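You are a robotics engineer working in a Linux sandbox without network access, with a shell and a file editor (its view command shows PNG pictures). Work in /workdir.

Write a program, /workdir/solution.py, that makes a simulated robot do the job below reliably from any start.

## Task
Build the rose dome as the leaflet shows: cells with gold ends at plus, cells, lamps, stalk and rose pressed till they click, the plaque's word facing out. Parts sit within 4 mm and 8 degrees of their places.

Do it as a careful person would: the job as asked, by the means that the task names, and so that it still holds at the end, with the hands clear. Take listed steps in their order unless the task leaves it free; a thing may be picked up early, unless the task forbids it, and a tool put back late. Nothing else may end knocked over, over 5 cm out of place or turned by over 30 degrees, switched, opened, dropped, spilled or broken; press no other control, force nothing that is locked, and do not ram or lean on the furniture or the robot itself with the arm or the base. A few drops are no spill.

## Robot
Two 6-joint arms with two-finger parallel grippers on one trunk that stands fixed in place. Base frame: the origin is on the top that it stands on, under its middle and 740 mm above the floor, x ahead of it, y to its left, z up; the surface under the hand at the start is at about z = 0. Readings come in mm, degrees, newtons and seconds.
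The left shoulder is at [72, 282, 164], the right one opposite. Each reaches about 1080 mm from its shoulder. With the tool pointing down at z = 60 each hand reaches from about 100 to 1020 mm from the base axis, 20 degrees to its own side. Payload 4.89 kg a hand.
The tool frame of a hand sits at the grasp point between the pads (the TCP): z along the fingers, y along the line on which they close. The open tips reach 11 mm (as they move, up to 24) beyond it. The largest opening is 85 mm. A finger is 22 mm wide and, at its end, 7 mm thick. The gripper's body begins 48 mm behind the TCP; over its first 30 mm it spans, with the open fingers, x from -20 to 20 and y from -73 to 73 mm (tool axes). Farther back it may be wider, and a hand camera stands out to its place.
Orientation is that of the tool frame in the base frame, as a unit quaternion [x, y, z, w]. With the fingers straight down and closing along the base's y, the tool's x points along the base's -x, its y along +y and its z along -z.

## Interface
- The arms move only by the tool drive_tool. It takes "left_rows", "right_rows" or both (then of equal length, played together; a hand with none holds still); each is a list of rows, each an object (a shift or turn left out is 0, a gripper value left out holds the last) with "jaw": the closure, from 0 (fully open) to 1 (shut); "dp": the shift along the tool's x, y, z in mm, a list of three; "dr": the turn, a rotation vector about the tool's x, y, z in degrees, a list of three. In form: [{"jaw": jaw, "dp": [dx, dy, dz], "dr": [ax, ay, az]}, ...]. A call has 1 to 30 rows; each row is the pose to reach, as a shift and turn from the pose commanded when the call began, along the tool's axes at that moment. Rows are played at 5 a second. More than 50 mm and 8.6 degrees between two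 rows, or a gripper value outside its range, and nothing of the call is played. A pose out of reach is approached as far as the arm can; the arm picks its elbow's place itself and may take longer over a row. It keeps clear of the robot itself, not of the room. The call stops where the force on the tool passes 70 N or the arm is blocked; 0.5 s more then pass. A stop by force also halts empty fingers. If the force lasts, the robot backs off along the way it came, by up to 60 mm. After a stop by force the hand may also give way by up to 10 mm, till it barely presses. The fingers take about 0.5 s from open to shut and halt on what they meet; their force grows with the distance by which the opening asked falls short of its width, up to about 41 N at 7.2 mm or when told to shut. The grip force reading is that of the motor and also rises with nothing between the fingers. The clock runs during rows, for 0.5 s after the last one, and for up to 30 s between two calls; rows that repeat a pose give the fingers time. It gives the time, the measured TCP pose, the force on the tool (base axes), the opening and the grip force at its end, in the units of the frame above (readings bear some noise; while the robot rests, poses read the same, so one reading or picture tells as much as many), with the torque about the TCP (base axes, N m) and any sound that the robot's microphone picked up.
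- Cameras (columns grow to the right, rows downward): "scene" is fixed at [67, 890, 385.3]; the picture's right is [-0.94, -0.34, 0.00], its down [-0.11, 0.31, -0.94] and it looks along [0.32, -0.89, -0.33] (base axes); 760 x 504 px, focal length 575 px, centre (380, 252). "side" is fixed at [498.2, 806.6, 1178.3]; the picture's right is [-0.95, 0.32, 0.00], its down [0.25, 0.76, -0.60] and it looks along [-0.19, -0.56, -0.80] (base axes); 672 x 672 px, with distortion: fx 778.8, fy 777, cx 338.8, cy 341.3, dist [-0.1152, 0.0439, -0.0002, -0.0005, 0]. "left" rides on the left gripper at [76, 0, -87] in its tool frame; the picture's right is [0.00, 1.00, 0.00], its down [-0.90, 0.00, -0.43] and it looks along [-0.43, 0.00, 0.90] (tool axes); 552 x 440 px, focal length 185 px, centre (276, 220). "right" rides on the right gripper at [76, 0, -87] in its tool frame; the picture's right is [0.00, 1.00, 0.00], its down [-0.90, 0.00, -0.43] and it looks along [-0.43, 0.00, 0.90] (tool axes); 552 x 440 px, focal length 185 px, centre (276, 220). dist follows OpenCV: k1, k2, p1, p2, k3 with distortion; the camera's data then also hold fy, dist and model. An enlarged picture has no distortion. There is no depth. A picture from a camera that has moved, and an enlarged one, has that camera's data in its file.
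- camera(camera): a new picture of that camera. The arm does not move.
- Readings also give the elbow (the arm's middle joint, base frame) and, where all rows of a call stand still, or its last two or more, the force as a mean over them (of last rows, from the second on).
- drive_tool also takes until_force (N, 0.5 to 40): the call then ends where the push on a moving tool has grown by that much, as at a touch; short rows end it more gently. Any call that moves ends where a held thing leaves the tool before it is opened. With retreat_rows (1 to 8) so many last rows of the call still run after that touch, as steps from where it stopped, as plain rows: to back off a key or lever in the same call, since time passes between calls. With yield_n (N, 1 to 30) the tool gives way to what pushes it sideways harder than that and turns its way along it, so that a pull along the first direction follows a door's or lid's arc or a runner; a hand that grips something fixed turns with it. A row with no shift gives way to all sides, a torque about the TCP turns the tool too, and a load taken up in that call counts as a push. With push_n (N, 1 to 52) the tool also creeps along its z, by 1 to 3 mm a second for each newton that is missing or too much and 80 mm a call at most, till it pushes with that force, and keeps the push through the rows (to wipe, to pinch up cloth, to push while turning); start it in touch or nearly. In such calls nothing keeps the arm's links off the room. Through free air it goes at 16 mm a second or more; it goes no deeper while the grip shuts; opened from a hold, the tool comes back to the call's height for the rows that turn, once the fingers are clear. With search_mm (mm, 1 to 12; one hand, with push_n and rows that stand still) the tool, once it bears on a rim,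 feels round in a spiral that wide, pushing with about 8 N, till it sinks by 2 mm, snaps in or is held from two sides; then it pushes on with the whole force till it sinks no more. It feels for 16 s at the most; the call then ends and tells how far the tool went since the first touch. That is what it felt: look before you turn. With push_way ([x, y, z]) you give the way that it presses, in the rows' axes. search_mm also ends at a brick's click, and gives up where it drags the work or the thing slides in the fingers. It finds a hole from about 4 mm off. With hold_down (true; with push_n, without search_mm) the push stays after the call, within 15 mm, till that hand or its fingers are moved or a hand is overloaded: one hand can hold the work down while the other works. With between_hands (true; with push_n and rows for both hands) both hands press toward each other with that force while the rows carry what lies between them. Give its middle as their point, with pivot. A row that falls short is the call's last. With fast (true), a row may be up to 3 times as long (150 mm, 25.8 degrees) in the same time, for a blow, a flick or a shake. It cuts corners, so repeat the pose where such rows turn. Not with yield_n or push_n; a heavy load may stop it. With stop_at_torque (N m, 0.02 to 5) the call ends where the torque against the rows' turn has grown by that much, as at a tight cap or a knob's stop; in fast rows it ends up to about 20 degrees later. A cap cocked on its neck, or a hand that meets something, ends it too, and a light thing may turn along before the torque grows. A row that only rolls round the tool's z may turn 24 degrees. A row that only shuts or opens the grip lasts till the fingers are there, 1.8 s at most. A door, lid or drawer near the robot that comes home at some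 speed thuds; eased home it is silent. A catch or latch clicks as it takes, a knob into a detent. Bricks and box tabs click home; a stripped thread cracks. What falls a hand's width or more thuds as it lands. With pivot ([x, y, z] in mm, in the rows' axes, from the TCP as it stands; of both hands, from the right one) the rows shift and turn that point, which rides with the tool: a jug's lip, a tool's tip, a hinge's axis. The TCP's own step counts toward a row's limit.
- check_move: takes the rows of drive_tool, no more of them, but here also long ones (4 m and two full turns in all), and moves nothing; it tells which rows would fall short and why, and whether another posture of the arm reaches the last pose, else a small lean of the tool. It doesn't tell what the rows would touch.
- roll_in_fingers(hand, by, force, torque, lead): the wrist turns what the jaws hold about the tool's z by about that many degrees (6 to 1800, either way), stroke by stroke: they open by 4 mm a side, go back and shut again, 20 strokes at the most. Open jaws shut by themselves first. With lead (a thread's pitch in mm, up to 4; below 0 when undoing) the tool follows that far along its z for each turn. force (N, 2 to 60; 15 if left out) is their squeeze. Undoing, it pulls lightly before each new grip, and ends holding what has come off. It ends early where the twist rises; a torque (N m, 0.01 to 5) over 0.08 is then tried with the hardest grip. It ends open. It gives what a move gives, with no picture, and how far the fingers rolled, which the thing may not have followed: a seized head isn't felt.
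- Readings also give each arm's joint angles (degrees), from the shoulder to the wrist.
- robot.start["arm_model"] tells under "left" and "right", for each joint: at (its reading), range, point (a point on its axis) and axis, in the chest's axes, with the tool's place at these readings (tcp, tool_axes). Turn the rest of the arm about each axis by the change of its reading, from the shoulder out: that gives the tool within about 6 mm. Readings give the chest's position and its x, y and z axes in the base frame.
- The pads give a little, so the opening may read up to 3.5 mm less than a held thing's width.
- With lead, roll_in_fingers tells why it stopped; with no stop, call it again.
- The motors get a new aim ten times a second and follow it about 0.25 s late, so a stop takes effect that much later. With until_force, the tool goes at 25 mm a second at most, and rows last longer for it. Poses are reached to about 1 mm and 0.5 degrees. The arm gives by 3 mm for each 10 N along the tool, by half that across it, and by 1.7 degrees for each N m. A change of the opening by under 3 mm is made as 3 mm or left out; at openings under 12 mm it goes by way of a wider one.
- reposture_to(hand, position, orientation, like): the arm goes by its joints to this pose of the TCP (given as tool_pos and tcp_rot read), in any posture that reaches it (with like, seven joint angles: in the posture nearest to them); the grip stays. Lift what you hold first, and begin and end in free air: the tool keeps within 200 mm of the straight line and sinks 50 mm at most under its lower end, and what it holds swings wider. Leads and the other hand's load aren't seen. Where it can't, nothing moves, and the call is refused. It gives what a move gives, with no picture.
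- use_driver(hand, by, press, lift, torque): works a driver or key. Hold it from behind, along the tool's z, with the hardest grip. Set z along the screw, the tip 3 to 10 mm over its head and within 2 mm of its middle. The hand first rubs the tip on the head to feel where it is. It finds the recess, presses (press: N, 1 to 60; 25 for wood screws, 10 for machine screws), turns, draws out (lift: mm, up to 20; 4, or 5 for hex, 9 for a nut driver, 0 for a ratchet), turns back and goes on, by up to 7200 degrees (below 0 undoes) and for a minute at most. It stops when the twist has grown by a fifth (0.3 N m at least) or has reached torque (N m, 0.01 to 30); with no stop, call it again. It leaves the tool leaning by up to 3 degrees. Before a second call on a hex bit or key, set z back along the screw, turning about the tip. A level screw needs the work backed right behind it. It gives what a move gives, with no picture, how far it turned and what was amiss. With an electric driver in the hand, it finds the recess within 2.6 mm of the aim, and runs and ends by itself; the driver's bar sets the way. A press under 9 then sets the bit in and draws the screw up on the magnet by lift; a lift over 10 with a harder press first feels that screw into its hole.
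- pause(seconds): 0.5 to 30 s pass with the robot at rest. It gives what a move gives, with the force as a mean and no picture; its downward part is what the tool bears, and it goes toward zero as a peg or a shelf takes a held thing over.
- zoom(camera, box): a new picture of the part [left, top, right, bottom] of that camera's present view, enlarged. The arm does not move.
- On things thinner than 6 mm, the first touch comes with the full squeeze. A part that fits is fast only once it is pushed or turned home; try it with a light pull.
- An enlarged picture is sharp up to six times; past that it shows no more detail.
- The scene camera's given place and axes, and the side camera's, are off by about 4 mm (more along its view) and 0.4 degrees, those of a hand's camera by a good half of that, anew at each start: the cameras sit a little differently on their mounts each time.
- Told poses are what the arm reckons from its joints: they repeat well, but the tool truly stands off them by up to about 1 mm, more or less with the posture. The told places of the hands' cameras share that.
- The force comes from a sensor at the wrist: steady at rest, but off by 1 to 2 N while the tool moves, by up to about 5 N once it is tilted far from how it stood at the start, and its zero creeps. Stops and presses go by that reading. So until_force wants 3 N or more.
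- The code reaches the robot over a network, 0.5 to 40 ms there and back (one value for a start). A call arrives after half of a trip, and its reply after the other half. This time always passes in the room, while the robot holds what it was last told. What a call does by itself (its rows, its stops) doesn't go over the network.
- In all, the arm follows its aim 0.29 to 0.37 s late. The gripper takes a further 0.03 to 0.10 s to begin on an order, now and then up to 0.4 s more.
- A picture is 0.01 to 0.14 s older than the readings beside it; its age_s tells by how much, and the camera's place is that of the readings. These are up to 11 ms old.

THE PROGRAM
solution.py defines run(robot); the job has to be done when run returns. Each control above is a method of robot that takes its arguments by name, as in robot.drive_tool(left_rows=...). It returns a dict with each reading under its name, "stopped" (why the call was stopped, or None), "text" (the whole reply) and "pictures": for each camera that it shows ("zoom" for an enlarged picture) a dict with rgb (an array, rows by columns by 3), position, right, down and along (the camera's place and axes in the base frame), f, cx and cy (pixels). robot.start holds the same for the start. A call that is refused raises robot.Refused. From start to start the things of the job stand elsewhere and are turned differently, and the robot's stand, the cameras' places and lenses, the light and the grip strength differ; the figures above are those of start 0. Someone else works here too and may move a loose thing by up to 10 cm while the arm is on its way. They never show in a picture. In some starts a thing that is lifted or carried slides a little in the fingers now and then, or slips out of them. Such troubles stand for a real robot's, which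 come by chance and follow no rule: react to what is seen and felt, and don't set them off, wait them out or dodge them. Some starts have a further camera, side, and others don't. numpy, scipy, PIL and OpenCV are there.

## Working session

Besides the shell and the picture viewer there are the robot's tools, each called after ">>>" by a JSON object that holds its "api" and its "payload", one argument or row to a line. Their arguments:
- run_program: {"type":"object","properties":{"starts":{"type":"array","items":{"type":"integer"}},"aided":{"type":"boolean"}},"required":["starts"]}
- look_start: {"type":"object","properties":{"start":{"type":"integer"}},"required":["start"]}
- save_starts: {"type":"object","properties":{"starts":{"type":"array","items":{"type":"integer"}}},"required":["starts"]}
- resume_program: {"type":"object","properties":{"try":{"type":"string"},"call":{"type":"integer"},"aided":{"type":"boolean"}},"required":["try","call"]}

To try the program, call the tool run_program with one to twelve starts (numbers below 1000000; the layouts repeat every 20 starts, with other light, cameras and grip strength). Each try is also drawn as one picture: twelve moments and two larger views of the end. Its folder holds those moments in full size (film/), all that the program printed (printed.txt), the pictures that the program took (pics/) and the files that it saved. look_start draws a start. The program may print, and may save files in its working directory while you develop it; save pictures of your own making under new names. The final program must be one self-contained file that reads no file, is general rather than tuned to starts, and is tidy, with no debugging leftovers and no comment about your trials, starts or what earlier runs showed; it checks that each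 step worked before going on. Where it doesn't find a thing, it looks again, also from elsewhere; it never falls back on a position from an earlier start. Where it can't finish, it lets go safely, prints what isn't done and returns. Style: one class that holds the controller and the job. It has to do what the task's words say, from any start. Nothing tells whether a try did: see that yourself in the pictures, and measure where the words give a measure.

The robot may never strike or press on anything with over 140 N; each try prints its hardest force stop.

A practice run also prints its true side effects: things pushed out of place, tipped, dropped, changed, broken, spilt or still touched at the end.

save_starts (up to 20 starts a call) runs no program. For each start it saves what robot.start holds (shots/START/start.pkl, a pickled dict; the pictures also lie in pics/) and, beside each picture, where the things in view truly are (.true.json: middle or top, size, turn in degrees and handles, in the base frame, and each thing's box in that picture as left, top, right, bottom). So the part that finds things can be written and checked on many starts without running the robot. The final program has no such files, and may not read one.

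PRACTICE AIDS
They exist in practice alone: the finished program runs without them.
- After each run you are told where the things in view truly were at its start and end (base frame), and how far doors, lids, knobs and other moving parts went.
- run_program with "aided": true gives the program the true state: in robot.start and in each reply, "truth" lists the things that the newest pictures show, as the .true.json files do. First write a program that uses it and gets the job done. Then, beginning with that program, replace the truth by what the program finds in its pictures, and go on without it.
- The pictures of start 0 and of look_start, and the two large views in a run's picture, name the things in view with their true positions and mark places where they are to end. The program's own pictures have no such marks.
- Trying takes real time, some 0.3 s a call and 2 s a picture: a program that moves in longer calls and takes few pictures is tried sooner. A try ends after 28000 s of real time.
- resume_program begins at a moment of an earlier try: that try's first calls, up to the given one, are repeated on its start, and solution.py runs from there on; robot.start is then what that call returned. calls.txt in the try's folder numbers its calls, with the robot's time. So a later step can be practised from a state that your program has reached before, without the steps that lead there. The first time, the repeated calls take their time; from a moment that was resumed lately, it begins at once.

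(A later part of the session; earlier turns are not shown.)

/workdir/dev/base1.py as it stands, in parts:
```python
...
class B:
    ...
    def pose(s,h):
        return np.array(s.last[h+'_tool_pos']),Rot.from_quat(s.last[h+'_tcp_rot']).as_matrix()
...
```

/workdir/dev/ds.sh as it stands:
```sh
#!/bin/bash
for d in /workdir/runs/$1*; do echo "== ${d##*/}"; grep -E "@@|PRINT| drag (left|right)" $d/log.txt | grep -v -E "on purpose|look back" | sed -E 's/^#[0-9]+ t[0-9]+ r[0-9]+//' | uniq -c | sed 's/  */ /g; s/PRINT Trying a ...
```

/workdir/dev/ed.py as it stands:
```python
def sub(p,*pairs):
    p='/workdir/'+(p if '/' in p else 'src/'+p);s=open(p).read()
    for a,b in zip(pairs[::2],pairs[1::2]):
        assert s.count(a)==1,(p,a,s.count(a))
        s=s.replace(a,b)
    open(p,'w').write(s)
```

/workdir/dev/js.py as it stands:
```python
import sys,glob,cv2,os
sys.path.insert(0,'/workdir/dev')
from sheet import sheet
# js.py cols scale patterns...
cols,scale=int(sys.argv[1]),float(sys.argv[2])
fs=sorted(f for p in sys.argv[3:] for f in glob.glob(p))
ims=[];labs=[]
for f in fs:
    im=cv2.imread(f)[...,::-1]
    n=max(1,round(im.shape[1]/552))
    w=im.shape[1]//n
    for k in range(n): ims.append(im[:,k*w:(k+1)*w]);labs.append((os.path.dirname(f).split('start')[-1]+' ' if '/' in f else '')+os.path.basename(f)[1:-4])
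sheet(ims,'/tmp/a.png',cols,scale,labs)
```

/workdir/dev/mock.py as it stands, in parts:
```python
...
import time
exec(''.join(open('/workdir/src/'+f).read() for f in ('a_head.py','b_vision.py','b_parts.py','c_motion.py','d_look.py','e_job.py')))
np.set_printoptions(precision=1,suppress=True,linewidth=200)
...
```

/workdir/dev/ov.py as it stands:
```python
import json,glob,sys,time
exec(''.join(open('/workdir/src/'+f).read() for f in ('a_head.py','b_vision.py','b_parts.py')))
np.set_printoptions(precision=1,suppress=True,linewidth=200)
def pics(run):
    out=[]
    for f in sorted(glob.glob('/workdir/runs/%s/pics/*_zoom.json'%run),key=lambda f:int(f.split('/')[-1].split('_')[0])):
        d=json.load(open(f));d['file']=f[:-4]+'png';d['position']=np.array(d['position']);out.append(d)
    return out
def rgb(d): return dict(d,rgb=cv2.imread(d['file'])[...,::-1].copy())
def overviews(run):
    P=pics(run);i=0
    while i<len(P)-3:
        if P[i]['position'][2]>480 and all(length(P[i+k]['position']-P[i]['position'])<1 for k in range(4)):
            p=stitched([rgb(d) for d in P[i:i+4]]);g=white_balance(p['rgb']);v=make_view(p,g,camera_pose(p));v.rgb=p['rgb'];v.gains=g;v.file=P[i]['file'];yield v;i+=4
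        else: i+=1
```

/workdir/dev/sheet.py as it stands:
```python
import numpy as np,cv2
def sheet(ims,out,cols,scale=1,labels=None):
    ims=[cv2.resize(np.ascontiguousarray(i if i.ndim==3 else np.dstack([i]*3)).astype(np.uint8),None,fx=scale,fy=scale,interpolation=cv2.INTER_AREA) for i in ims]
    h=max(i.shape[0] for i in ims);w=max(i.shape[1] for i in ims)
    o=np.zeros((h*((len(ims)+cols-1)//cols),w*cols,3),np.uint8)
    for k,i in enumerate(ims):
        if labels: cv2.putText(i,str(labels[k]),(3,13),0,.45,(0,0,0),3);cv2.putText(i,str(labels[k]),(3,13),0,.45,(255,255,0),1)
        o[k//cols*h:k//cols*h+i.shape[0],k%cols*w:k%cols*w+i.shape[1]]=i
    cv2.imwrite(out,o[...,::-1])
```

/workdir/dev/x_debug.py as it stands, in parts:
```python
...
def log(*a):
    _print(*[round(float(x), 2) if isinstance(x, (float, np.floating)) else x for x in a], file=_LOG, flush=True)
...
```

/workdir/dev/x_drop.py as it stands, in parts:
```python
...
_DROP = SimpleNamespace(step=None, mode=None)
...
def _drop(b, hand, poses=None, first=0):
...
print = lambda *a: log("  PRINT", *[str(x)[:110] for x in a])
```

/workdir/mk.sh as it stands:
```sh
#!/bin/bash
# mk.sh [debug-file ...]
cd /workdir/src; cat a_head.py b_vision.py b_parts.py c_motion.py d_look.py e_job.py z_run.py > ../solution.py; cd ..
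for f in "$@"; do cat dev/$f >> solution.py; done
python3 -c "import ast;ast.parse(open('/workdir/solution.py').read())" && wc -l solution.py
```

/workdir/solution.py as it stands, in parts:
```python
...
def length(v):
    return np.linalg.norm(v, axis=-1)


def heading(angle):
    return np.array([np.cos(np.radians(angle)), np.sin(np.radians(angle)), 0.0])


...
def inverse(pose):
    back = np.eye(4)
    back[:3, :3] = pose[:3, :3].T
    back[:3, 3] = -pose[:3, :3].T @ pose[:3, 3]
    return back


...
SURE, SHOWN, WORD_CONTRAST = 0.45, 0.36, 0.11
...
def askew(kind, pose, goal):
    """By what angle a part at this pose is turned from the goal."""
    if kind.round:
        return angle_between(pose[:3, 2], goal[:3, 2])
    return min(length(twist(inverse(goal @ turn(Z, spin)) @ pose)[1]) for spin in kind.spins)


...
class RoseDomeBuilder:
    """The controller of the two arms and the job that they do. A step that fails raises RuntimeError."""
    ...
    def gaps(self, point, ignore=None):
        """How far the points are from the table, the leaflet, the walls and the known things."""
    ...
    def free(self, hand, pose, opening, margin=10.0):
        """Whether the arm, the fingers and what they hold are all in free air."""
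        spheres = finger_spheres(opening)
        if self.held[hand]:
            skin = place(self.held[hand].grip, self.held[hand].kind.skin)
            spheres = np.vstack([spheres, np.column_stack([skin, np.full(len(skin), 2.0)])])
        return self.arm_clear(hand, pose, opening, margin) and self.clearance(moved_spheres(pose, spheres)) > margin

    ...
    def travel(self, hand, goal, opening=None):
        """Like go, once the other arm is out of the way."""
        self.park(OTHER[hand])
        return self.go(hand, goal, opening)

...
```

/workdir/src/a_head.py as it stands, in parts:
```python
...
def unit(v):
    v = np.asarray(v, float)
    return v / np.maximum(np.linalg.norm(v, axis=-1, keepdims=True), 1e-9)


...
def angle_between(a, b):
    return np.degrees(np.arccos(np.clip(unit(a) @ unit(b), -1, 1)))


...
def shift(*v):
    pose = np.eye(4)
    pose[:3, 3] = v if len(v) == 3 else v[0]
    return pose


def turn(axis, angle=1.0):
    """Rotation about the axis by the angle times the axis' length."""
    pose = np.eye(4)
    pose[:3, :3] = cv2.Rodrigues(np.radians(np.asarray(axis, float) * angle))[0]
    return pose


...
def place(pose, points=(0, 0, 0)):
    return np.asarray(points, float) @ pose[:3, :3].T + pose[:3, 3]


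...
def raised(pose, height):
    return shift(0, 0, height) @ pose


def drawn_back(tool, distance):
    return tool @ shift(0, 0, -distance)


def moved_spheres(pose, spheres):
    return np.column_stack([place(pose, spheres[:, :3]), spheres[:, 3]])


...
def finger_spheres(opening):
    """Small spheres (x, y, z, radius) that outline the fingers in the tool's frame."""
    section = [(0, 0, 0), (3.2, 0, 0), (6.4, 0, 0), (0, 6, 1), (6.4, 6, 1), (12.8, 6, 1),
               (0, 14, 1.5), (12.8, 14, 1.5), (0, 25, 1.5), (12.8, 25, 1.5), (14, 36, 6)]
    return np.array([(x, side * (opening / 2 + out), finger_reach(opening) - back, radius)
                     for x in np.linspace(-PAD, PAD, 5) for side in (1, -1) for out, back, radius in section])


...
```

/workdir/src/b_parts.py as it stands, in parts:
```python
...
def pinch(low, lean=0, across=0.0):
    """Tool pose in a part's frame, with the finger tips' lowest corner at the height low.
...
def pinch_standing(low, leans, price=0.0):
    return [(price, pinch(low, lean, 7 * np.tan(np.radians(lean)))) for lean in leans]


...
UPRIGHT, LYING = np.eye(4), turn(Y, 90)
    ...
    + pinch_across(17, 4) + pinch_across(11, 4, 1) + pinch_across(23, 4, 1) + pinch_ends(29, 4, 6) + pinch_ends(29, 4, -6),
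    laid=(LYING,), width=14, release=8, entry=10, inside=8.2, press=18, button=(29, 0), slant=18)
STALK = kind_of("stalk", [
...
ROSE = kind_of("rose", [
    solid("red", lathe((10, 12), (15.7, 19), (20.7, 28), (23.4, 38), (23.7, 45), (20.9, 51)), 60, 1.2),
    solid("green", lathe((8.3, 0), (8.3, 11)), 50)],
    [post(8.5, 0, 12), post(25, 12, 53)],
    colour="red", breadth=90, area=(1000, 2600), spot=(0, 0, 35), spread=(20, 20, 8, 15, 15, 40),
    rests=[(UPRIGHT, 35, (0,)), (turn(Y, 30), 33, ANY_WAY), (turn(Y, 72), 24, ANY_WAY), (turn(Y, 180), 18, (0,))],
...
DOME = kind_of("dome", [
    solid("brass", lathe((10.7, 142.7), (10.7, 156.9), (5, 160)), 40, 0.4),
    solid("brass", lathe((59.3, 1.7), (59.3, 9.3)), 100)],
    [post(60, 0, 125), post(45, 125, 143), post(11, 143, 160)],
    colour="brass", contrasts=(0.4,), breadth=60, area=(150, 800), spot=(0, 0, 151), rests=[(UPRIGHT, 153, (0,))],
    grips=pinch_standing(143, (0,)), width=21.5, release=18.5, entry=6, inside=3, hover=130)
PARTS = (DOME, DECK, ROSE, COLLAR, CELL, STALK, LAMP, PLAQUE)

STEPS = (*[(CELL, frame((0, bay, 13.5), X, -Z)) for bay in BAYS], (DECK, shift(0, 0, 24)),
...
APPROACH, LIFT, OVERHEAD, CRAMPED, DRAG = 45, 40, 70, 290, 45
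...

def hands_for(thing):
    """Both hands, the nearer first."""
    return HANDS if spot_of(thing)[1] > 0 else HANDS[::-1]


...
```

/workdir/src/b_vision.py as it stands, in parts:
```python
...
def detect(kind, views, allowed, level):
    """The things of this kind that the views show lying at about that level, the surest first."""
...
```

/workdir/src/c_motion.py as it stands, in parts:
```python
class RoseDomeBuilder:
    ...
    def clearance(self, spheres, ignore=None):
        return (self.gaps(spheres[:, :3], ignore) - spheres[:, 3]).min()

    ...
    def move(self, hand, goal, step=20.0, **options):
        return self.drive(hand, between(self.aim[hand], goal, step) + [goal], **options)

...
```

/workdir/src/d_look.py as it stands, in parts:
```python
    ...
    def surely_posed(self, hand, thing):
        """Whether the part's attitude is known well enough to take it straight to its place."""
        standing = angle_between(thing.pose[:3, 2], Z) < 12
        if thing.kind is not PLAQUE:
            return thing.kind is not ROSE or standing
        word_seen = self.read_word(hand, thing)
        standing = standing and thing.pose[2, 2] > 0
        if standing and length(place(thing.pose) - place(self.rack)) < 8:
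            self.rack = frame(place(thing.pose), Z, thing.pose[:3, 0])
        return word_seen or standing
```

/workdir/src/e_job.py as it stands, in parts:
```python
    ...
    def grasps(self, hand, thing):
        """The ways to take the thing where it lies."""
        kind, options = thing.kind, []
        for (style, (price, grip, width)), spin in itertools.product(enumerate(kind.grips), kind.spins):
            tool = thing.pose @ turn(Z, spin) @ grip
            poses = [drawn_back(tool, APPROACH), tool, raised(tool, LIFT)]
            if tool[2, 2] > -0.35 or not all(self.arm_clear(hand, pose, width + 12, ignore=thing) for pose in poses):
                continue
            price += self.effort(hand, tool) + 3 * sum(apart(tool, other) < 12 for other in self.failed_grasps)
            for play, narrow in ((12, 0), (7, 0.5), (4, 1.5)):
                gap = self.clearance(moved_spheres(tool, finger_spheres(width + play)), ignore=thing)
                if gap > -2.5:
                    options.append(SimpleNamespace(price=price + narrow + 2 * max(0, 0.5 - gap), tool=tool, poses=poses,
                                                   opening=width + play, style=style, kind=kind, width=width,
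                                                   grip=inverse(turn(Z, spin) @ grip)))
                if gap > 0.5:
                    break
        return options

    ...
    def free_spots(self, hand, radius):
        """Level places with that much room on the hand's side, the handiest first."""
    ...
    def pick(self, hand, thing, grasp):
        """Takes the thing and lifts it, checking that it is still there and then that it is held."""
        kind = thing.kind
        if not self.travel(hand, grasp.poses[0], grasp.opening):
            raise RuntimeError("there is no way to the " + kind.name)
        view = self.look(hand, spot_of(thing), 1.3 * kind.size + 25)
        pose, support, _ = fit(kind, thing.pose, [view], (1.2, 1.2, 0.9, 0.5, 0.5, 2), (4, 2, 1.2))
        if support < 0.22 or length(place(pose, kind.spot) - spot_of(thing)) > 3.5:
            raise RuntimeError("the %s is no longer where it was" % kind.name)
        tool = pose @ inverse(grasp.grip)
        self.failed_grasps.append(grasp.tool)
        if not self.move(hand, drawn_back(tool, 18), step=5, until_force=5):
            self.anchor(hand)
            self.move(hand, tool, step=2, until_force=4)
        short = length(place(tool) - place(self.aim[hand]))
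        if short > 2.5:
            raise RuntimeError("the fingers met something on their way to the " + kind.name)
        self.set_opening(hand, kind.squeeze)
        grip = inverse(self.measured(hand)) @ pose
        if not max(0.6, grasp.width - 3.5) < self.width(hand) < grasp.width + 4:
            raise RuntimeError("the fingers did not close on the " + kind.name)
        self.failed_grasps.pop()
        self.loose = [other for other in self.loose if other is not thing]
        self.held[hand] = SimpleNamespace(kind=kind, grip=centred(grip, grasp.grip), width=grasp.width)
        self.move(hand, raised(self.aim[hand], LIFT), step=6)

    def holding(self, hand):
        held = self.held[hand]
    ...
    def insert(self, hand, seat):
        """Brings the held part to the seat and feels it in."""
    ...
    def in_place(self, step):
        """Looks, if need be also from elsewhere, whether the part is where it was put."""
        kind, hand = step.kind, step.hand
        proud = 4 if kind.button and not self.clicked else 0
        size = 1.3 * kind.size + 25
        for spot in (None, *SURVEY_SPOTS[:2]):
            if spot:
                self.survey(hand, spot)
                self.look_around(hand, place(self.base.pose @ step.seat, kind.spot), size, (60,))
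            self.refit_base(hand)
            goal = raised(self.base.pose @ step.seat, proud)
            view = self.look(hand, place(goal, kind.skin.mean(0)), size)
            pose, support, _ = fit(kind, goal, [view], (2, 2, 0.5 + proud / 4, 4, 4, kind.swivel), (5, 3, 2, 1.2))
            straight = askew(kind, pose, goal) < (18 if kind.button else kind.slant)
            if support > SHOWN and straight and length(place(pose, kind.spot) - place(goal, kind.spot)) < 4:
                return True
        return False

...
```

>>> {"api": "run_program", "payload": {
  "starts": [121,122,123,124,125],
  "aided": true
}}

```text
start 121: the program ran to its end; ended at 1202 s after 921 calls; force stops 0; side effects: none; picture: runs/050_start121/film.png
truly, at the start (base frame, mm): dome base middle [354.0, 51.0, 15.0], turned 114.0 degrees; moss deck middle [514.0, 370.0, 17.0], turned -87.0 degrees; rose leaf collar middle [343.0, -262.0, 17.0], turned -92.0 degrees; brass plaque middle [263.0, -265.0, 22.0], turned -92.0 degrees; clear dome middle [471.0, -268.0, 88.0], turned -132.0 degrees; battery cell middle [256.0, 410.0, 15.0], turned -96.0 degrees; battery cell middle [246.0, 320.0, 15.0], turned -96.0 degrees; lamp plug middle [356.0, 414.0, 15.0], turned -137.0 degrees; lamp plug middle [337.0, 263.0, 15.0], turned 119.0 degrees; rose stalk middle [347.0, -152.0, 48.0], turned -92.0 degrees; velvet rose head middle [126.0, -207.0, 27.0], turned -137.0 degrees; rose dome leaflet middle [640.0, 66.0, 133.0], turned -89.0 degrees; rose dome trimmings board middle [369.0, -228.0, 11.0], turned -92.0 degrees; rose dome parts board middle [359.0, 354.0, 10.0], turned -96.0 degrees
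truly, at the end (base frame, mm): dome base middle [355.0, 51.0, 15.0], turned 114.0 degrees; moss deck middle [343.0, 46.0, 33.0], turned 115.0 degrees; rose leaf collar middle [342.0, 46.0, 63.0], turned -65.0 degrees; brass plaque middle [420.0, 81.0, 20.0], turned 114.0 degrees; clear dome middle [344.0, 47.0, 104.0], turned -91.0 degrees; battery cell middle [368.0, 57.0, 13.0], turned 114.0 degrees; battery cell middle [317.0, 34.0, 14.0], turned 114.0 degrees; lamp plug middle [328.0, 79.0, 35.0], turned 71.0 degrees; lamp plug middle [357.0, 13.0, 36.0], turned 17.0 degrees; rose stalk middle [343.0, 46.0, 58.0], turned -85.0 degrees; velvet rose head middle [343.0, 46.0, 112.0], turned -140.0 degrees

start 122: the program ran to its end; ended at 2423 s after 1988 calls; force stops 0; side effects: none; picture: runs/050_start122/film.png
truly, at the start (base frame, mm): dome base middle [279.0, 108.0, 15.0], turned -100.0 degrees; moss deck middle [503.0, 457.0, 17.0], turned 136.0 degrees; rose leaf collar middle [317.0, -308.0, 9.0], turned -179.0 degrees; brass plaque middle [255.0, -220.0, 22.0], turned -90.0 degrees; clear dome middle [432.0, -133.0, 88.0], turned 170.0 degrees; battery cell middle [263.0, 428.0, 15.0], turned -90.0 degrees; battery cell middle [263.0, 338.0, 15.0], turned -90.0 degrees; lamp plug middle [402.0, 527.0, 7.0], turned 110.0 degrees; lamp plug middle [455.0, 241.0, 7.0], turned -178.0 degrees; rose stalk middle [335.0, -105.0, 48.0], turned -90.0 degrees; velvet rose head middle [118.0, -61.0, 27.0], turned 104.0 degrees; rose dome parts board middle [372.0, 383.0, 10.0], turned -90.0 degrees; rose dome leaflet middle [636.0, 57.0, 133.0], turned -90.0 degrees; rose dome trimmings board middle [360.0, -180.0, 11.0],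 turned -90.0 degrees
truly, at the end (base frame, mm): dome base middle [280.0, 106.0, 15.0], turned -101.0 degrees; moss deck middle [293.0, 102.0, 33.0], turned 78.0 degrees; rose leaf collar middle [292.0, 104.0, 63.0], turned -106.0 degrees; brass plaque middle [330.0, 121.0, 30.0], turned -65.0 degrees; clear dome middle [566.0, -210.0, 59.0], turned -159.0 degrees; battery cell middle [266.0, 108.0, 14.0], turned -101.0 degrees; battery cell middle [321.0, 97.0, 14.0], turned -101.0 degrees; lamp plug middle [286.0, 68.0, 35.0], turned -109.0 degrees; lamp plug middle [300.0, 138.0, 35.0], turned 4.0 degrees; rose stalk middle [292.0, 103.0, 57.0], turned -81.0 degrees; velvet rose head middle [292.0, 104.0, 110.0], turned -151.0 degrees

start 123: the program ran to its end; ended at 2017 s after 1679 calls; force stops 0; side effects: none; picture: runs/050_start123/film.png
truly, at the start (base frame, mm): dome base middle [265.0, 89.0, 15.0], turned 36.0 degrees; moss deck middle [431.0, 309.0, 17.0], turned -177.0 degrees; rose leaf collar middle [291.0, -288.0, 17.0], turned -99.0 degrees; brass plaque middle [255.0, -270.0, 22.0], turned -90.0 degrees; clear dome middle [434.0, -309.0, 88.0], turned 9.0 degrees; battery cell middle [246.0, 443.0, 15.0], turned -100.0 degrees; battery cell middle [231.0, 354.0, 15.0], turned -100.0 degrees; lamp plug middle [294.0, 465.0, 15.0], turned 38.0 degrees; lamp plug middle [359.0, 393.0, 15.0], turned 66.0 degrees; rose stalk middle [335.0, -155.0, 48.0], turned -90.0 degrees; velvet rose head middle [182.0, -210.0, 27.0], turned -63.0 degrees; rose dome leaflet middle [632.0, -10.0, 133.0], turned -88.0 degrees; rose dome trimmings board middle [360.0, -230.0, 11.0], turned -90.0 degrees; rose dome parts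 board middle [346.0, 380.0, 10.0], turned -100.0 degrees
truly, at the end (base frame, mm): dome base middle [263.0, 89.0, 15.0], turned 37.0 degrees; moss deck middle [255.0, 100.0, 33.0], turned -143.0 degrees; rose leaf collar middle [256.0, 99.0, 64.0], turned -144.0 degrees; brass plaque middle [307.0, 33.0, 20.0], turned 37.0 degrees; clear dome middle [384.0, -45.0, 59.0], turned 123.0 degrees; battery cell middle [272.0, 78.0, 13.0], turned 38.0 degrees; battery cell middle [238.0, 123.0, 13.0], turned 36.0 degrees; lamp plug middle [284.0, 122.0, 35.0], turned 47.0 degrees; lamp plug middle [226.0, 79.0, 35.0], turned 65.0 degrees; rose stalk middle [256.0, 100.0, 58.0], turned -72.0 degrees; velvet rose head middle [256.0, 100.0, 113.0], turned -51.0 degrees

start 124: the program ran to its end; ended at 1142 s after 857 calls; force stops 0; side effects: none; picture: runs/050_start124/film.png
truly, at the start (base frame, mm): dome base middle [255.0, 84.0, 15.0], turned -84.0 degrees; moss deck middle [401.0, 447.0, 17.0], turned 27.0 degrees; rose leaf collar middle [291.0, -349.0, 15.0], turned 113.0 degrees; brass plaque middle [221.0, -262.0, 22.0], turned -92.0 degrees; clear dome middle [423.0, -248.0, 88.0], turned 176.0 degrees; battery cell middle [251.0, 385.0, 15.0], turned -90.0 degrees; battery cell middle [251.0, 295.0, 15.0], turned -90.0 degrees; lamp plug middle [282.0, 400.0, 15.0], turned -117.0 degrees; lamp plug middle [512.0, 279.0, 15.0], turned -121.0 degrees; rose stalk middle [305.0, -149.0, 48.0], turned -92.0 degrees; velvet rose head middle [221.0, -182.0, 35.0], turned -40.0 degrees; rose dome leaflet middle [630.0, 33.0, 133.0], turned -90.0 degrees; rose dome parts board middle [360.0, 340.0, 10.0], turned -90.0 degrees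; rose dome trimmings board middle [327.0, -225.0, 11.0], turned -92.0 degrees
truly, at the end (base frame, mm): dome base middle [253.0, 84.0, 15.0], turned -84.0 degrees; moss deck middle [267.0, 85.0, 33.0], turned -84.0 degrees; rose leaf collar middle [266.0, 86.0, 63.0], turned -86.0 degrees; brass plaque middle [180.0, 76.0, 20.0], turned -84.0 degrees; clear dome middle [265.0, 85.0, 104.0], turned -133.0 degrees; battery cell middle [238.0, 83.0, 14.0], turned -84.0 degrees; battery cell middle [294.0, 88.0, 13.0], turned -84.0 degrees; lamp plug middle [270.0, 50.0, 36.0], turned 112.0 degrees; lamp plug middle [262.0, 121.0, 35.0], turned -175.0 degrees; rose stalk middle [266.0, 85.0, 57.0], turned -73.0 degrees; velvet rose head middle [266.0, 85.0, 111.0], turned -61.0 degrees

start 125: the program ran to its end; ended at 982 s after 789 calls; force stops 0; side effects: none; picture: runs/050_start125/film.png
truly, at the start (base frame, mm): dome base middle [326.0, -58.0, 15.0], turned 113.0 degrees; moss deck middle [414.0, 320.0, 17.0], turned -6.0 degrees; rose leaf collar middle [285.0, -365.0, 17.0], turned -90.0 degrees; clear dome middle [450.0, -379.0, 88.0], turned 6.0 degrees; battery cell middle [208.0, 281.0, 15.0], turned -92.0 degrees; battery cell middle [204.0, 191.0, 15.0], turned -92.0 degrees; lamp plug middle [398.0, 151.0, 15.0], turned -47.0 degrees; lamp plug middle [246.0, 333.0, 15.0], turned 66.0 degrees; rose stalk middle [285.0, -255.0, 48.0], turned -90.0 degrees; velvet rose head middle [103.0, -229.0, 27.0], turned 83.0 degrees; rose dome leaflet middle [585.0, -45.0, 133.0], turned -90.0 degrees; rose dome trimmings board middle [310.0, -330.0, 11.0], turned -90.0 degrees; rose dome parts board middle [314.0,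 231.0, 10.0], turned -92.0 degrees
truly, at the end (base frame, mm): dome base middle [326.0, -58.0, 15.0], turned 113.0 degrees; moss deck middle [314.0, -64.0, 33.0], turned -67.0 degrees; rose leaf collar middle [313.0, -64.0, 63.0], turned -67.0 degrees; brass plaque middle [393.0, -30.0, 20.0], turned -67.0 degrees; clear dome middle [314.0, -64.0, 104.0], turned 59.0 degrees; battery cell middle [340.0, -53.0, 14.0], turned 113.0 degrees; battery cell middle [288.0, -75.0, 14.0], turned 113.0 degrees; lamp plug middle [328.0, -97.0, 35.0], turned 26.0 degrees; lamp plug middle [300.0, -30.0, 36.0], turned 36.0 degrees; rose stalk middle [314.0, -64.0, 57.0], turned -68.0 degrees; velvet rose head middle [314.0, -64.0, 112.0], turned 45.0 degrees
```

```bash
cd /workdir; dev/ds.sh 050
```

```text
== 050_start121
 1 @@ DROP rim plaque ['[ -1.4 -84.1 29.9] r84 tilt 16']
 1 drag left plaque
 1 @@ ok plaque
 1 PRINT The rose dome is built.
7 clean
== 050_start122
 1 @@ DROP rim rose ['[-104.5 86.1 19.8] r135 tilt 73']
 1 the rose does not go into its place
 1 the collar has not stayed in its place
 1 @@ ok rose
 1 @@ DROP hover plaque ['[ 2.2 -75.9 25.2] r76 tilt 46']
 1 the left hand was SLIP
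 1 drag left plaque
 1 the fingers did not close on the plaque
 1 drag left plaque
 2 the fingers met something on their way to the plaque
 1 @@ FAILED the plaque could not be fitted
 1 @@ left plaque ['[-24.6 32.1 33.2] r40 tilt 65']
 1 the dome does not go into its place
 8 no dome is to be seen
 1 @@ FAILED the dome could not be fitted
 1 @@ left dome ['[253.3 328.5 58.9] r415 tilt 90']
 1 PRINT Not fitted: plaque, dome
5 clean
== 050_start123
 3 the fingers met something on their way to the lamp
 1 the lamp is no longer where it was
 1 the lamp does not go into its place
 1 @@ ok lamp
 1 the right hand was SLIP
 8 no dome is to be seen
 1 @@ FAILED the dome could not be fitted
 1 @@ left dome ['[ 16.2 -193.7 59.1] r194 tilt 90']
 1 PRINT Not fitted: dome
7 clean
== 050_start124
 1 PRINT The rose dome is built.
8 clean
== 050_start125
 1 the right hand was stopped: out of reach
 1 @@ ok collar
 1 PRINT The rose dome is built.
7 clean
```

```bash
cd /workdir; awk '/fetch lamp/{f=1} /fetch stalk/{f=0} f' runs/050_start123/log.txt | grep -v -E "check:|update_things|^  -> [a-z]+\[|refit_base|direct_grasp|!!|recover" | awk '/^    #/{if(/TOUCH|stopped/ && n++<8)print; next} {print}' | sed 's/moved \[[^]]*\] \[[^]]*\]//' | cut -c1-130 | awk '/examine/{if(e++)next} !/examine/{e=0} {print}' | head -64
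```

```text
#236 t322 r357 fetch lamp
  #251 examine lamp sup 0.82  [358.9 393.2  15.1] err [-0.1  0.2  0.1] tilt 90.3/90
  -> price 2.5 open 26 tilt 60 az -25
#253 t338 r375 pick left lamp lamp
  #256 pick lamp sup 0.9  [358.8 393.2  15.2] err [-0.2  0.2  0.2] tilt 90.1/90
#260 t352 r389 insert left 
  #268 check_grip lamp sup 0.64  [226.5  77.8  64.3] err [0.5 0.8 0.3] tilt 0.5/0
    #272 l [210.4  85.1  63.5] F [ 0.1  0.4 -0.9] w 14.1 33.3  TOUCH
  taps lamp 1 [0.4 0.1 7.4] True
  #279 check_grip lamp sup 0.64  [225.8  78.2  38.8] err [-0.2  0.2 -0.2] tilt 0.3/1
  went_in lamp touch 7.42 end [ 0.2 -0.3  4.1] F 19.3  True
#279 t372 r421 leave left
#279 t372 r421 let_go left 22
#282 t378 r427 secure lamp
  #284 in_place lamp sup 0.71  [225.2  78.   39. ] err [-0.8  1.  -0. ] tilt 2.4/2
#284 t378 r428 press_from_above left lamp
    #288 l [225.1  78.   76.8] F [ 0.1 -0.2  0.6] w 0.0 24.3  TOUCH
#293 t395 r451 let_go left 0
  @@ ok lamp
#296 t400 r458 fetch lamp
  #315 examine lamp sup 0.82  [293.8 464.6  15. ] err [-0.2 -0.4  0. ] tilt 89.0/90
  -> price 4.1 open 26 tilt 59 az -53
#317 t421 r483 pick left lamp lamp
  #321 pick lamp sup 0.81  [293.8 464.9  15.2] err [-0.2 -0.1  0.2] tilt 88.6/90
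    #322 l [316.7 434.6  41.7] F [ 2.1 -0.1 -1.5] w 26.5 0.1  TOUCH
  PRINT Trying again: the fingers met something on their way to the lamp
#324 t435 r494 fetch lamp
  #343 examine lamp sup 0.75  [293.9 464.7  14.9] err [-0.1 -0.3 -0.1] tilt 88.4/90
  -> price 7.9 open 26 tilt 58 az -53
#345 t455 r522 pick left lamp lamp
  #349 pick lamp sup 0.88  [293.8 464.9  15. ] err [-0.2 -0.1  0. ] tilt 87.9/90
    #350 l [316.9 436.2  42. ] F [ 2.  -0.6 -1.3] w 26.0 0.0  TOUCH
  PRINT Trying again: the fingers met something on their way to the lamp
#352 t470 r533 fetch lamp
  #371 examine lamp sup 0.82  [293.7 464.8  15. ] err [-0.3 -0.2 -0. ] tilt 88.7/90
  -> price 7.5 open 26 tilt 42 az -53
#373 t491 r561 pick left lamp lamp
  #377 pick lamp sup 0.85  [293.7 464.8  15.1] err [-0.3 -0.2  0.1] tilt 88.4/90
    #379 l [311.5 441.9  44.9] F [ 1.3  0.2 -0.5] w 26.5 0.1  TOUCH
  PRINT Trying again: the fingers met something on their way to the lamp
#381 t507 r573 fetch lamp
  #400 examine lamp sup 0.75  [293.9 464.9  15. ] err [-0.1 -0.1 -0. ] tilt 87.8/90
#401 t528 r601 pick left lamp lamp
  #404 pick lamp sup 0.88  [293.8 464.4  15.1] err [-0.2 -0.6  0.1] tilt 87.9/90
#408 t543 r613 set_down left 
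  -> price 3.1 open 26 tilt 52 az -0
    #416 l [341.2 220.2  28. ] F [ 0.8 -0.2 -0.1] w 13.7 33.9  TOUCH
#416 t558 r632 let_go left 
#419 t564 r637 fetch lamp
  #435 examine lamp sup 0.82  [338.8 225.    7. ] err [-0.2 -0.   0. ] tilt 90.3/90
  -> price 3.2 open 26 tilt 52 az -0
#437 t581 r658 pick left lamp lamp
  #440 pick lamp sup 0.0  [338.7 225.    7. ] err [90.7  3.   0. ] tilt 90.5/90
  PRINT Trying again: the lamp is no longer where it was
#442 t592 r666 fetch lamp
  #457 examine lamp sup 0.78  [247.7 222.3   7.6] err [-0.3  0.3  0.6] tilt 91.2/90
  -> price 2.8 open 26 tilt 61 az 2
#459 t609 r686 pick left lamp lamp
  #462 pick lamp sup 0.89  [247.4 222.2   7.6] err [-0.6  0.2  0.6] tilt 91.3/90
#466 t622 r699 insert left 
  #474 check_grip lamp sup 0.72  [283.9 120.9  64.8] err [-0.1 -0.1 -0.2] tilt 0.6/1
    #478 l [271.8 111.5  64.8] F [ 1.1 -0.7 -1.1] w 13.7 33.9  TOUCH
    #480 l [271. 111.  65.] F [ 1.1 -0.5 -1.5] w 13.7 33.5  TOUCH
  taps lamp 14 [-1.5  2.2 10.4] False
```

```bash
cd /workdir; sed -n '/^#466/,/@@ ok lamp/p' runs/050_start123/log.txt | grep -E "TOUCH|check_grip|refit|taps" | sed 's/moved \[[^]]*\] \[[^]]*\]//; s/ F \[.*//' | cut -c1-110 | awk '/^    #/{printf "%s", substr($0,11); next} {print "\n" $0}' | grep -v "^$" | head -24; python3 dev/js.py 2 0.8 'runs/050_start123/v0321*' 'runs/050_start123/v0474*'
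```

```text
  #470 refit_base base sup 0.91  [262.8  88.8  14.7] err [-0.2  0.8 -0.3] tilt 0.0/0 dyaw 0.2
  #473 refit_base base sup 0.86  [262.7  88.5  14.6] err [-0.3  0.5 -0.4] tilt 0.0/0 dyaw 0.4
  #474 check_grip lamp sup 0.72  [283.9 120.9  64.8] err [-0.1 -0.1 -0.2] tilt 0.6/1
 [271.8 111.5  64.8] [271. 111.  65.] [270.6 111.3  65. ] [271.4 113.2  66.9] [271.4 112.   65.4] [271.3 110.7  67.1] [273.  110.7  67.2] [272.8 112.4  66.9] [270.4 112.   65.2] [271.7 110.4  67. ] [272.5 111.5  66.9] [270.8 110.3  66.9] [269.6 110.5  67. ] [270.  113.6  66.9]
  taps lamp 14 [-1.5  2.2 10.4] False
  #506 refit_base base sup 0.85  [262.6  89.4  14.7] err [-0.4  0.4 -0.3] tilt 0.0/0 dyaw -0.4
  #507 check_grip lamp sup 0.75  [282.2 122.7  59.5] err [-0.8 -0.3  0.5] tilt 0.6/1
 [271.6 113.   66.9] [272.2 111.2  66.8] [269.  112.5  66.8] [271.3 110.3  66.7] [270.4 113.7  66.8] [272.2 114.2  66.8] [273.5 112.3  66.7] [270.1 109.3  66.8] [272.1 110.9  66.8] [270.1 110.1  66.8] [269.2 113.5  66.8] [273.2 109.7  66.8] [273.6 114.2  66.7] [273.7 110.7  66.7]
  taps lamp 14 [ 2.4 -1.6 10.4] False
  #539 refit_base base sup 0.87  [262.7  89.3  14.9] err [-0.3  0.3 -0.1] tilt 0.0/0 dyaw -0.3
  #540 check_grip lamp sup 0.72  [285.4 120.2  59.8] err [-0.6  0.2  0.8] tilt 0.3/0
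 [270.2 112.   65.1] [271.4 115.3  66.7] [271.7 110.   66.9] [274.6 113.1  66.7] [268.9 110.5  66.8] [273.6 110.   66.5] [273.  113.1  66.9] [272.7 114.6  66.7] [268.1 112.2  66.7] [274.6 111.9  66.6] [272.7 109.2  66.5] [271.  113.3  66.7] [270.4 110.8  66.7] [268.2 111.6  66.6]
  taps lamp 14 [-3.4 -0.7 10.5] False
  #572 refit_base base sup 0.82  [262.5  89.7  14.8] err [-0.5  0.7 -0.2] tilt 0.0/0 dyaw -0.2
 [357.6 229.8  23.3]
  #638 refit_base base sup 0.9  [262.6  89.8  14.9] err [-0.4  0.8 -0.1] tilt 0.0/0 dyaw -0.3
  #641 refit_base base sup 0.85  [262.5  89.7  14.5] err [-0.5  0.7 -0.5] tilt 0.0/0 dyaw -0.1
  #642 check_grip lamp sup 0.69  [283.4 122.1  64.5] err [-0.6  0.1 -0.5] tilt 1.0/1
 [271.5 112.6  63.7]
  taps lamp 1 [ 0.2 -0.4  8.1] True
  #653 check_grip lamp sup 0.67  [283.6 121.5  38. ] err [-0.4  0.5  0. ] tilt 0.2/1
  #657 refit_base base sup 0.79  [262.2  89.3  14.8] err [-0.8  0.3 -0.2] tilt 0.0/0 dyaw 0.3
 [283.  121.8  76.6]
```

View /tmp/a.png

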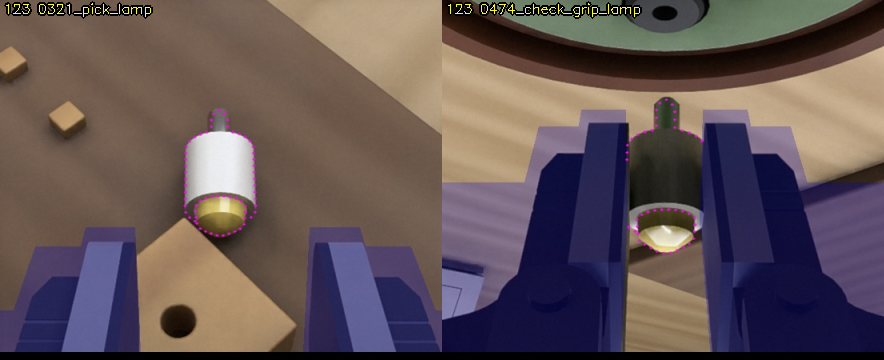

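```bash
cd /workdir; python3 - <<'EOF'
import glob,re,collections,numpy as np
W=collections.defaultdict(list);F=collections.defaultdict(list);N=collections.defaultdict(list)
for f in sorted(glob.glob('runs/04[4-9]*/log.txt')+glob.glob('runs/05*/log.txt')):
    for l in open(f):
        m=re.match(r'  taps (\w+) (\d+) \[(.*?)\] (\w+)',l)
        if m: z=float(m[3].split()[2]);(W if m[4]=='True' else F)[m[1]].append(z);N[m[1]].append(int(m[2]))
for k in W: print(k,len(W[k]),'in pct 5/50/90/100',np.percentile(W[k],[5,50,90,100]).round(1),'fail',F[k],'taps>1:',sorted(n for n in N[k] if n>1))
EOF
awk '/DROP rim rose/{f=1} /@@ ok rose/{f=0} f' runs/050_start122/log.txt | grep -E "taps|went_in|check_grip|in_place|PRINT|pick rose sup" | sed 's/moved \[[^]]*\] \[[^]]*\]//' | cut -c1-120 | head -24
awk '/fetch dome/{f=1} f' runs/050_start122/log.txt | grep -E "set_down|let_go|taps|stopped|examine" -A1 | sed 's/moved \[[^]]*\] \[[^]]*\]//' | cut -c1-120 | grep -v "^--" | tail -9; grep -B3 "left the tool" runs/050_start123/log.txt | cut -c1-100 | head -4
```

```text
cell 41 in pct 5/50/90/100 [4.2 5.1 5.6 8.3] fail [] taps>1: [2, 2, 4, 4, 5, 6, 9]
deck 22 in pct 5/50/90/100 [-0.2  0.2  0.6  1.8] fail [6.7, 7.0, 6.6, 6.7, 6.5, 6.9, 6.5, 6.8, 6.8, 6.5, 6.8, 7.0, 6.5, 6.8, 6.8, 7.4, 7.3, 7.2, 7.2, 7.3, 7.6, 7.3, 7.6, 7.3, 7.5, 7.2, 6.9, 7.1, 7.1, 7.3, 6.6, 7.4, 6.8, 7.0, 7.1, 7.2, 6.9, 7.3, 7.0, 7.2, 6.8, 7.0, 7.1, 7.0, 7.3] taps>1: [14, 14, 14, 14, 14, 14, 14, 14, 14, 14, 14, 14, 14, 14, 14, 14, 14, 14, 14, 14, 14, 14, 14, 14, 14, 14, 14, 14, 14, 14, 14, 14, 14, 14, 14, 14, 14, 14, 14, 14, 14, 14, 14, 14, 14]
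lamp 47 in pct 5/50/90/100 [5.4 7.  7.9 8.2] fail [10.4, 10.4, 10.5] taps>1: [2, 2, 3, 3, 3, 4, 6, 14, 14, 14]
stalk 22 in pct 5/50/90/100 [4.4 5.8 7.  7.7] fail [] taps>1: []
collar 17 in pct 5/50/90/100 [-0.9  0.3  1.   1.4] fail [] taps>1: [3, 5, 8]
rose 24 in pct 5/50/90/100 [3.8 4.9 5.8 5.9] fail [-3.5, -3.5, -3.5, 13.7, -3.8, 12.0, -4.3] taps>1: [2, 3, 4, 4, 14, 14]
dome 14 in pct 5/50/90/100 [-0.4  0.1  0.8  0.9] fail [10.8, 12.5, 12.4, 8.9, 9.0] taps>1: [2, 2, 4, 6, 14, 14, 14, 14, 14]
plaque 15 in pct 5/50/90/100 [-0.2  0.3  0.5  1. ] fail [7.0, 5.7, 7.5, 3.9] taps>1: [2, 2, 2, 10, 14, 14, 14, 14]
  PRINT Trying again: let fall on purpose: rose
  #584 in_place collar sup 0.37  [290.  109.8  63.3] err [-2.   3.8  0.3] tilt 0.6/1 dyaw -54.6
  #603 pick rose sup 0.56  [392.8 196.7  23.8] err [-0.2  1.7  3.8] tilt 64.4/73
  #637 pick rose sup 0.84  [419.4 180.1  26.8] err [ 0.4  0.1 -0.2] tilt 0.6/0
  #649 check_grip rose sup 0.55  [290.5 108.8 143.7] err [ 1.5 -1.2 -4.3] tilt 0.7/0
  taps rose 1 [0.4 0.4 5.3] True
  #660 check_grip rose sup 0.28  [292.6 106.6 108.9] err [-0.4  1.6 -7.1] tilt 0.4/8
  went_in rose touch 5.31 end [ 1.3  0.7 -3.2] F 10.8  False
  #663 check_grip rose sup 0.13  [291.6 107.1 124.7] err [-1.4  1.1 -6.3] tilt 2.2/8
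  taps rose 1 [0.4 0.2 4.1] True
  #675 check_grip rose sup 0.03  [296.4 104.8 107.4] err [ -4.6   4.8 -12.6] tilt 1.6/25
  went_in rose touch 4.11 end [ 1.1  0.2 -4.6] F 13.4  False
  #678 check_grip rose sup 0.09  [296.  104.8 122.5] err [ -5.    5.8 -13.5] tilt 1.2/28
  taps rose 1 [ 0.2  0.4 -4.3] False
  PRINT Trying again: the rose does not go into its place
  #723 in_place collar sup 0.33  [295.8 108.2  63.3] err [-1.2  4.2 -0.7] tilt 0.8/1 dyaw -59.2
  #737 in_place collar sup 0.29  [296.6 104.3  63. ] err [-0.4  0.3 -1. ] tilt 0.3/1 dyaw -59.0
  #748 in_place collar sup 0.32  [296.7 104.2  63. ] err [-0.3  0.2 -1. ] tilt 0.6/1 dyaw -59.1
  PRINT Trying again: the collar has not stayed in its place
  #803 check_grip collar sup 0.9  [295.2 103.4 117.8] err [0.2 0.4 0.8] tilt 0.4/0 dyaw -0.0
  taps collar 1 [ 0.  -0.8  0.9] True
  went_in collar touch 0.91 end [ 0.  -0.6  0.9] F 0.1  True
  #813 in_place collar sup 0.76  [295.7 103.7  62.8] err [ 0.7 -0.3 -1.2] tilt 0.3/0 dyaw 0.1
  #832 pick rose sup 0.76  [407.2 179.6  20.3] err [-0.8  0.6  0.3] tilt 73.1/73
  taps dome 14 [-1.5  2.5  8.9] False
    #1325 r [293.9 106.5 221.3] F [-1.2  1.5 -3.4] w 21.3 38.0  
  taps dome 14 [3.  1.9 9. ] False
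    #1358 r [297.2 105.3 220.7] F [-1.3  1.2 -3.2] w 21.3 37.5  
#1360 t1723 r2087 set_down right 
  -> price 0.0 open 33.5 tilt 0 az -30
    #1365 r [375.5   4.  350.7] F [-1.6  0.9 -1.6] w 0.0 30.5  stopped in row 9 (right hand): the held thing left the to
  !! set_down the right hand was stopped: stopped in row 9 (right hand): the held thing left the tool; the commanded pos
#1365 t1728 r2096 fetch dome
    check: right row 15: the arm would meet the other arm; short by 7.0 mm and 1.0 degrees; 
    check: right row 15: the arm would meet the other arm; short by 9.0 mm and 1.0 degrees; 
    check: right row 16: the arm would meet the other arm; short by 14.0 mm and 1.0 degrees;
    #1048 r [ 425.5 -158.5  309.9] F [0.4 0.  0.7] w 0.0 27.4 thud stopped in row 10 (right hand): t
```

```bash
cd /workdir; python3 - <<'EOF'
import sys; sys.path.insert(0,'dev')
from ed import sub
sub('b_parts.py',
'release=8, entry=10, inside=8.2','release=8, entry=10, inside=8.7',
'''spot=(0, 0, 151), rests=[(UPRIGHT, 153, (0,))],
    grips=pinch_standing(143, (0,)), width=21.5,''','''spot=(0, 0, 151),
    rests=[(UPRIGHT, 153, (0,)), (LYING, 60, range(0, 360, 10))],
    grips=pinch_standing(143, (0,)) + [(3, pinch(143, lean, 10 * np.sign(lean))) for lean in (45, -45)],
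    width=21.5,''',
'''def hands_for(thing):''','''def lifting(kind, pose, tool):
    """The tool's way up with a part. A toppled dome is too heavy to be carried level: it is swung upright by its knob."""
    up, axis = raised(tool, LIFT), pose[:3, 2]
    if kind is not DOME or axis[2] > 0.7:
        return [up]
    swing = turn(unit(np.cross(axis, Z)), angle_between(axis, Z))
    return [up, shift(place(up) + 105 * Z - 70 * axis) @ swing @ shift(-place(up)) @ up]


def hands_for(thing):''')
sub('e_job.py',
'''            poses = [drawn_back(tool, APPROACH), tool, raised(tool, LIFT)]
''','''            poses = [drawn_back(tool, APPROACH), tool, *lifting(kind, thing.pose, tool)]
''',
'''                gap = self.clearance(moved_spheres(tool, finger_spheres(width + play)), ignore=thing)
''','''                swept = [moved_spheres(drawn_back(tool, back), finger_spheres(width + play)) for back in (0, 5, 10, 19, 30)]
                gap = self.clearance(np.vstack(swept), ignore=thing)
''',
'''        self.move(hand, raised(self.aim[hand], LIFT), step=6)

    def holding''','''        for goal in lifting(kind, pose, self.aim[hand]):
            self.move(hand, goal, step=6)

    def holding''')
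sub('d_look.py','return thing.kind is not ROSE or standing','return standing or thing.kind not in (ROSE, DOME)')
EOF
sed -i 's/return standing or thing.kind not in (ROSE, DOME)/return standing or not (thing.kind is ROSE or thing.kind is DOME)/' src/d_look.py
cat > /tmp/r6.py <<'EOF'
exec(open('/workdir/dev/ov.py').read())
for run in ('050_start123','050_start122'):
    vs=[v for v in overviews(run) if v.camera[1,3]<0]
    for v in vs[:1]+vs[-3:]:
        t0=time.time();F=detect(DOME,[v],lambda p:True,4)
        print(run,place(v.camera),[(place(t.pose,80*Z).round(),round(angle_between(t.pose[:3,2],Z)),round(t.score,2)) for t in F[:2]],'%.1fs'%(time.time()-t0))
EOF
python3 /tmp/r6.py; python3 - <<'EOF'
import glob,re,collections,numpy as np
S=collections.defaultdict(list)
for f in sorted(glob.glob('runs/04[4-9]*/log.txt')+glob.glob('runs/05*/log.txt')):
    for l in open(f):
        m=re.match(r'  #\d+ in_place (\w+) sup (\S+) .* err \[(.*?)\] tilt (\S+)/(\d+)(?: dyaw (\S+))?',l)
        if m:
            e=np.linalg.norm(np.array(m[3].split(),float));good=e<2.5 and abs(float(m[4])-int(m[5]))<6 and abs((float(m[6] or 0)+90)%180-90)<5
            S[m[1],good].append(float(m[2]))
for k in sorted(S): print(k,len(S[k]),sorted(S[k])[:5] if k[1] else sorted(S[k])[-5:])
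EOF
```

```text
050_start123 [ 263.9 -269.2  537. ] [(array([ 432., -309.,   87.]), 0, np.float64(0.59)), (array([253.,  77.,  64.]), 90, np.float64(0.16))] 0.5s
050_start123 [ 264.4 -269.6  537.3] [(array([383., -46.,  60.]), 91, np.float64(0.64)), (array([241.,  80.,  60.]), 87, np.float64(0.2))] 0.9s
050_start123 [ 324.6 -119.2  507. ] [(array([384., -45.,  61.]), 90, np.float64(0.57)), (array([266.,  82.,  56.]), 84, np.float64(0.08))] 0.8s
050_start123 [ 324.3 -398.9  506.8] [(array([384., -47.,  61.]), 90, np.float64(0.74)), (array([481.,  39.,  64.]), 90, np.float64(0.15))] 0.4s
050_start122 [ 265.2 -270.3  537.1] [(array([ 430., -136.,   91.]), 0, np.float64(0.65)), (array([ 348., -180.,   86.]), 3, np.float64(0.02))] 0.2s
050_start122 [ 264.5 -269.4  537.4] [(array([ 564., -214.,   61.]), 90, np.float64(0.67)), (array([282.,  82.,  61.]), 87, np.float64(0.15))] 0.4s
050_start122 [ 324.7 -120.3  506.8] [(array([ 564., -213.,   60.]), 90, np.float64(0.74)), (array([ 666., -258.,   64.]), 90, np.float64(0.11))] 0.3s
050_start122 [ 324.7 -400.6  508. ] [(array([ 567., -212.,   57.]), 86, np.float64(0.63)), (array([ 524., -307.,   86.]), 0, np.float64(0.03))] 0.2s
('cell', np.False_) 75 [0.89, 0.9, 0.94, 0.95, 0.96]
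('collar', False) 13 [0.37, 0.41, 0.55, 0.66, 0.66]
('collar', True) 24 [0.0, 0.61, 0.61, 0.61, 0.61]
('deck', True) 29 [0.54, 0.65, 0.66, 0.83, 0.84]
('dome', True) 18 [0.57, 0.57, 0.6, 0.63, 0.66]
('lamp', np.False_) 1 [0.51]
('lamp', True) 47 [0.08, 0.4, 0.46, 0.47, 0.48]
('plaque', np.False_) 3 [0.77, 0.77, 0.95]
('plaque', True) 14 [0.0, 0.66, 0.8, 0.81, 0.82]
('rose', True) 21 [0.66, 0.73, 0.75, 0.75, 0.78]
('stalk', True) 22 [0.59, 0.61, 0.62, 0.63, 0.65]
```

```bash
cd /workdir; python3 - <<'EOF'
import sys; sys.path.insert(0,'dev')
from ed import sub
sub('e_job.py','''            straight = askew(kind, pose, goal) < (18 if kind.button else kind.slant)
            if support > SHOWN and straight and length(place(pose, kind.spot) - place(goal, kind.spot)) < 4:
''','''            least, slant = (SHOWN, 18) if kind.button else (SURE, kind.slant)
            if support > least and askew(kind, pose, goal) < slant and length(place(pose, kind.spot) - place(goal, kind.spot)) < 4:
''')
EOF
cat > dev/x_topple.py <<'EOF'
_co2 = RoseDomeBuilder.carry_out
def _c2(self, step):
    if step.kind is DOME: _co2(self, step)
RoseDomeBuilder.carry_out = _c2
_h0 = RoseDomeBuilder.hover
def _h2(self, hand, seat):
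    if _DROP.mode == "topple":
        held = self.held[hand]
        for spot in self.free_spots(hand, 62):
            for k in range(12):
                az = 83 * _N + 30 * k
                if self.gaps(np.array([spot + d * heading(az) + 66 * Z for d in (60, 120, 170)])).min() < 45: continue
                for spin in range(0, 360, 30):
                    pose = shift(spot) @ turn(heading(az + 90), 50) @ turn(Z, spin)
                    pose = raised(pose, spot[2] + 14 - place(pose, DOME.skin)[:, 2].min())
                    tool = pose @ inverse(held.grip)
                    if abs(tool[2, 0]) < 0.3 and self.free(hand, tool, 30, 3) and self.travel(hand, tool): _drop(self, hand)
        _DROP.mode = None
    return _h0(self, hand, seat)
RoseDomeBuilder.hover = _h2
PLAN = lambda i, name: "topple"
EOF
./mk.sh x_debug.py x_drop.py x_topple.py; cd /tmp/w_start1 && python3 -c "exec(open('/workdir/solution.py').read())"
```

```text
1763 solution.py
```

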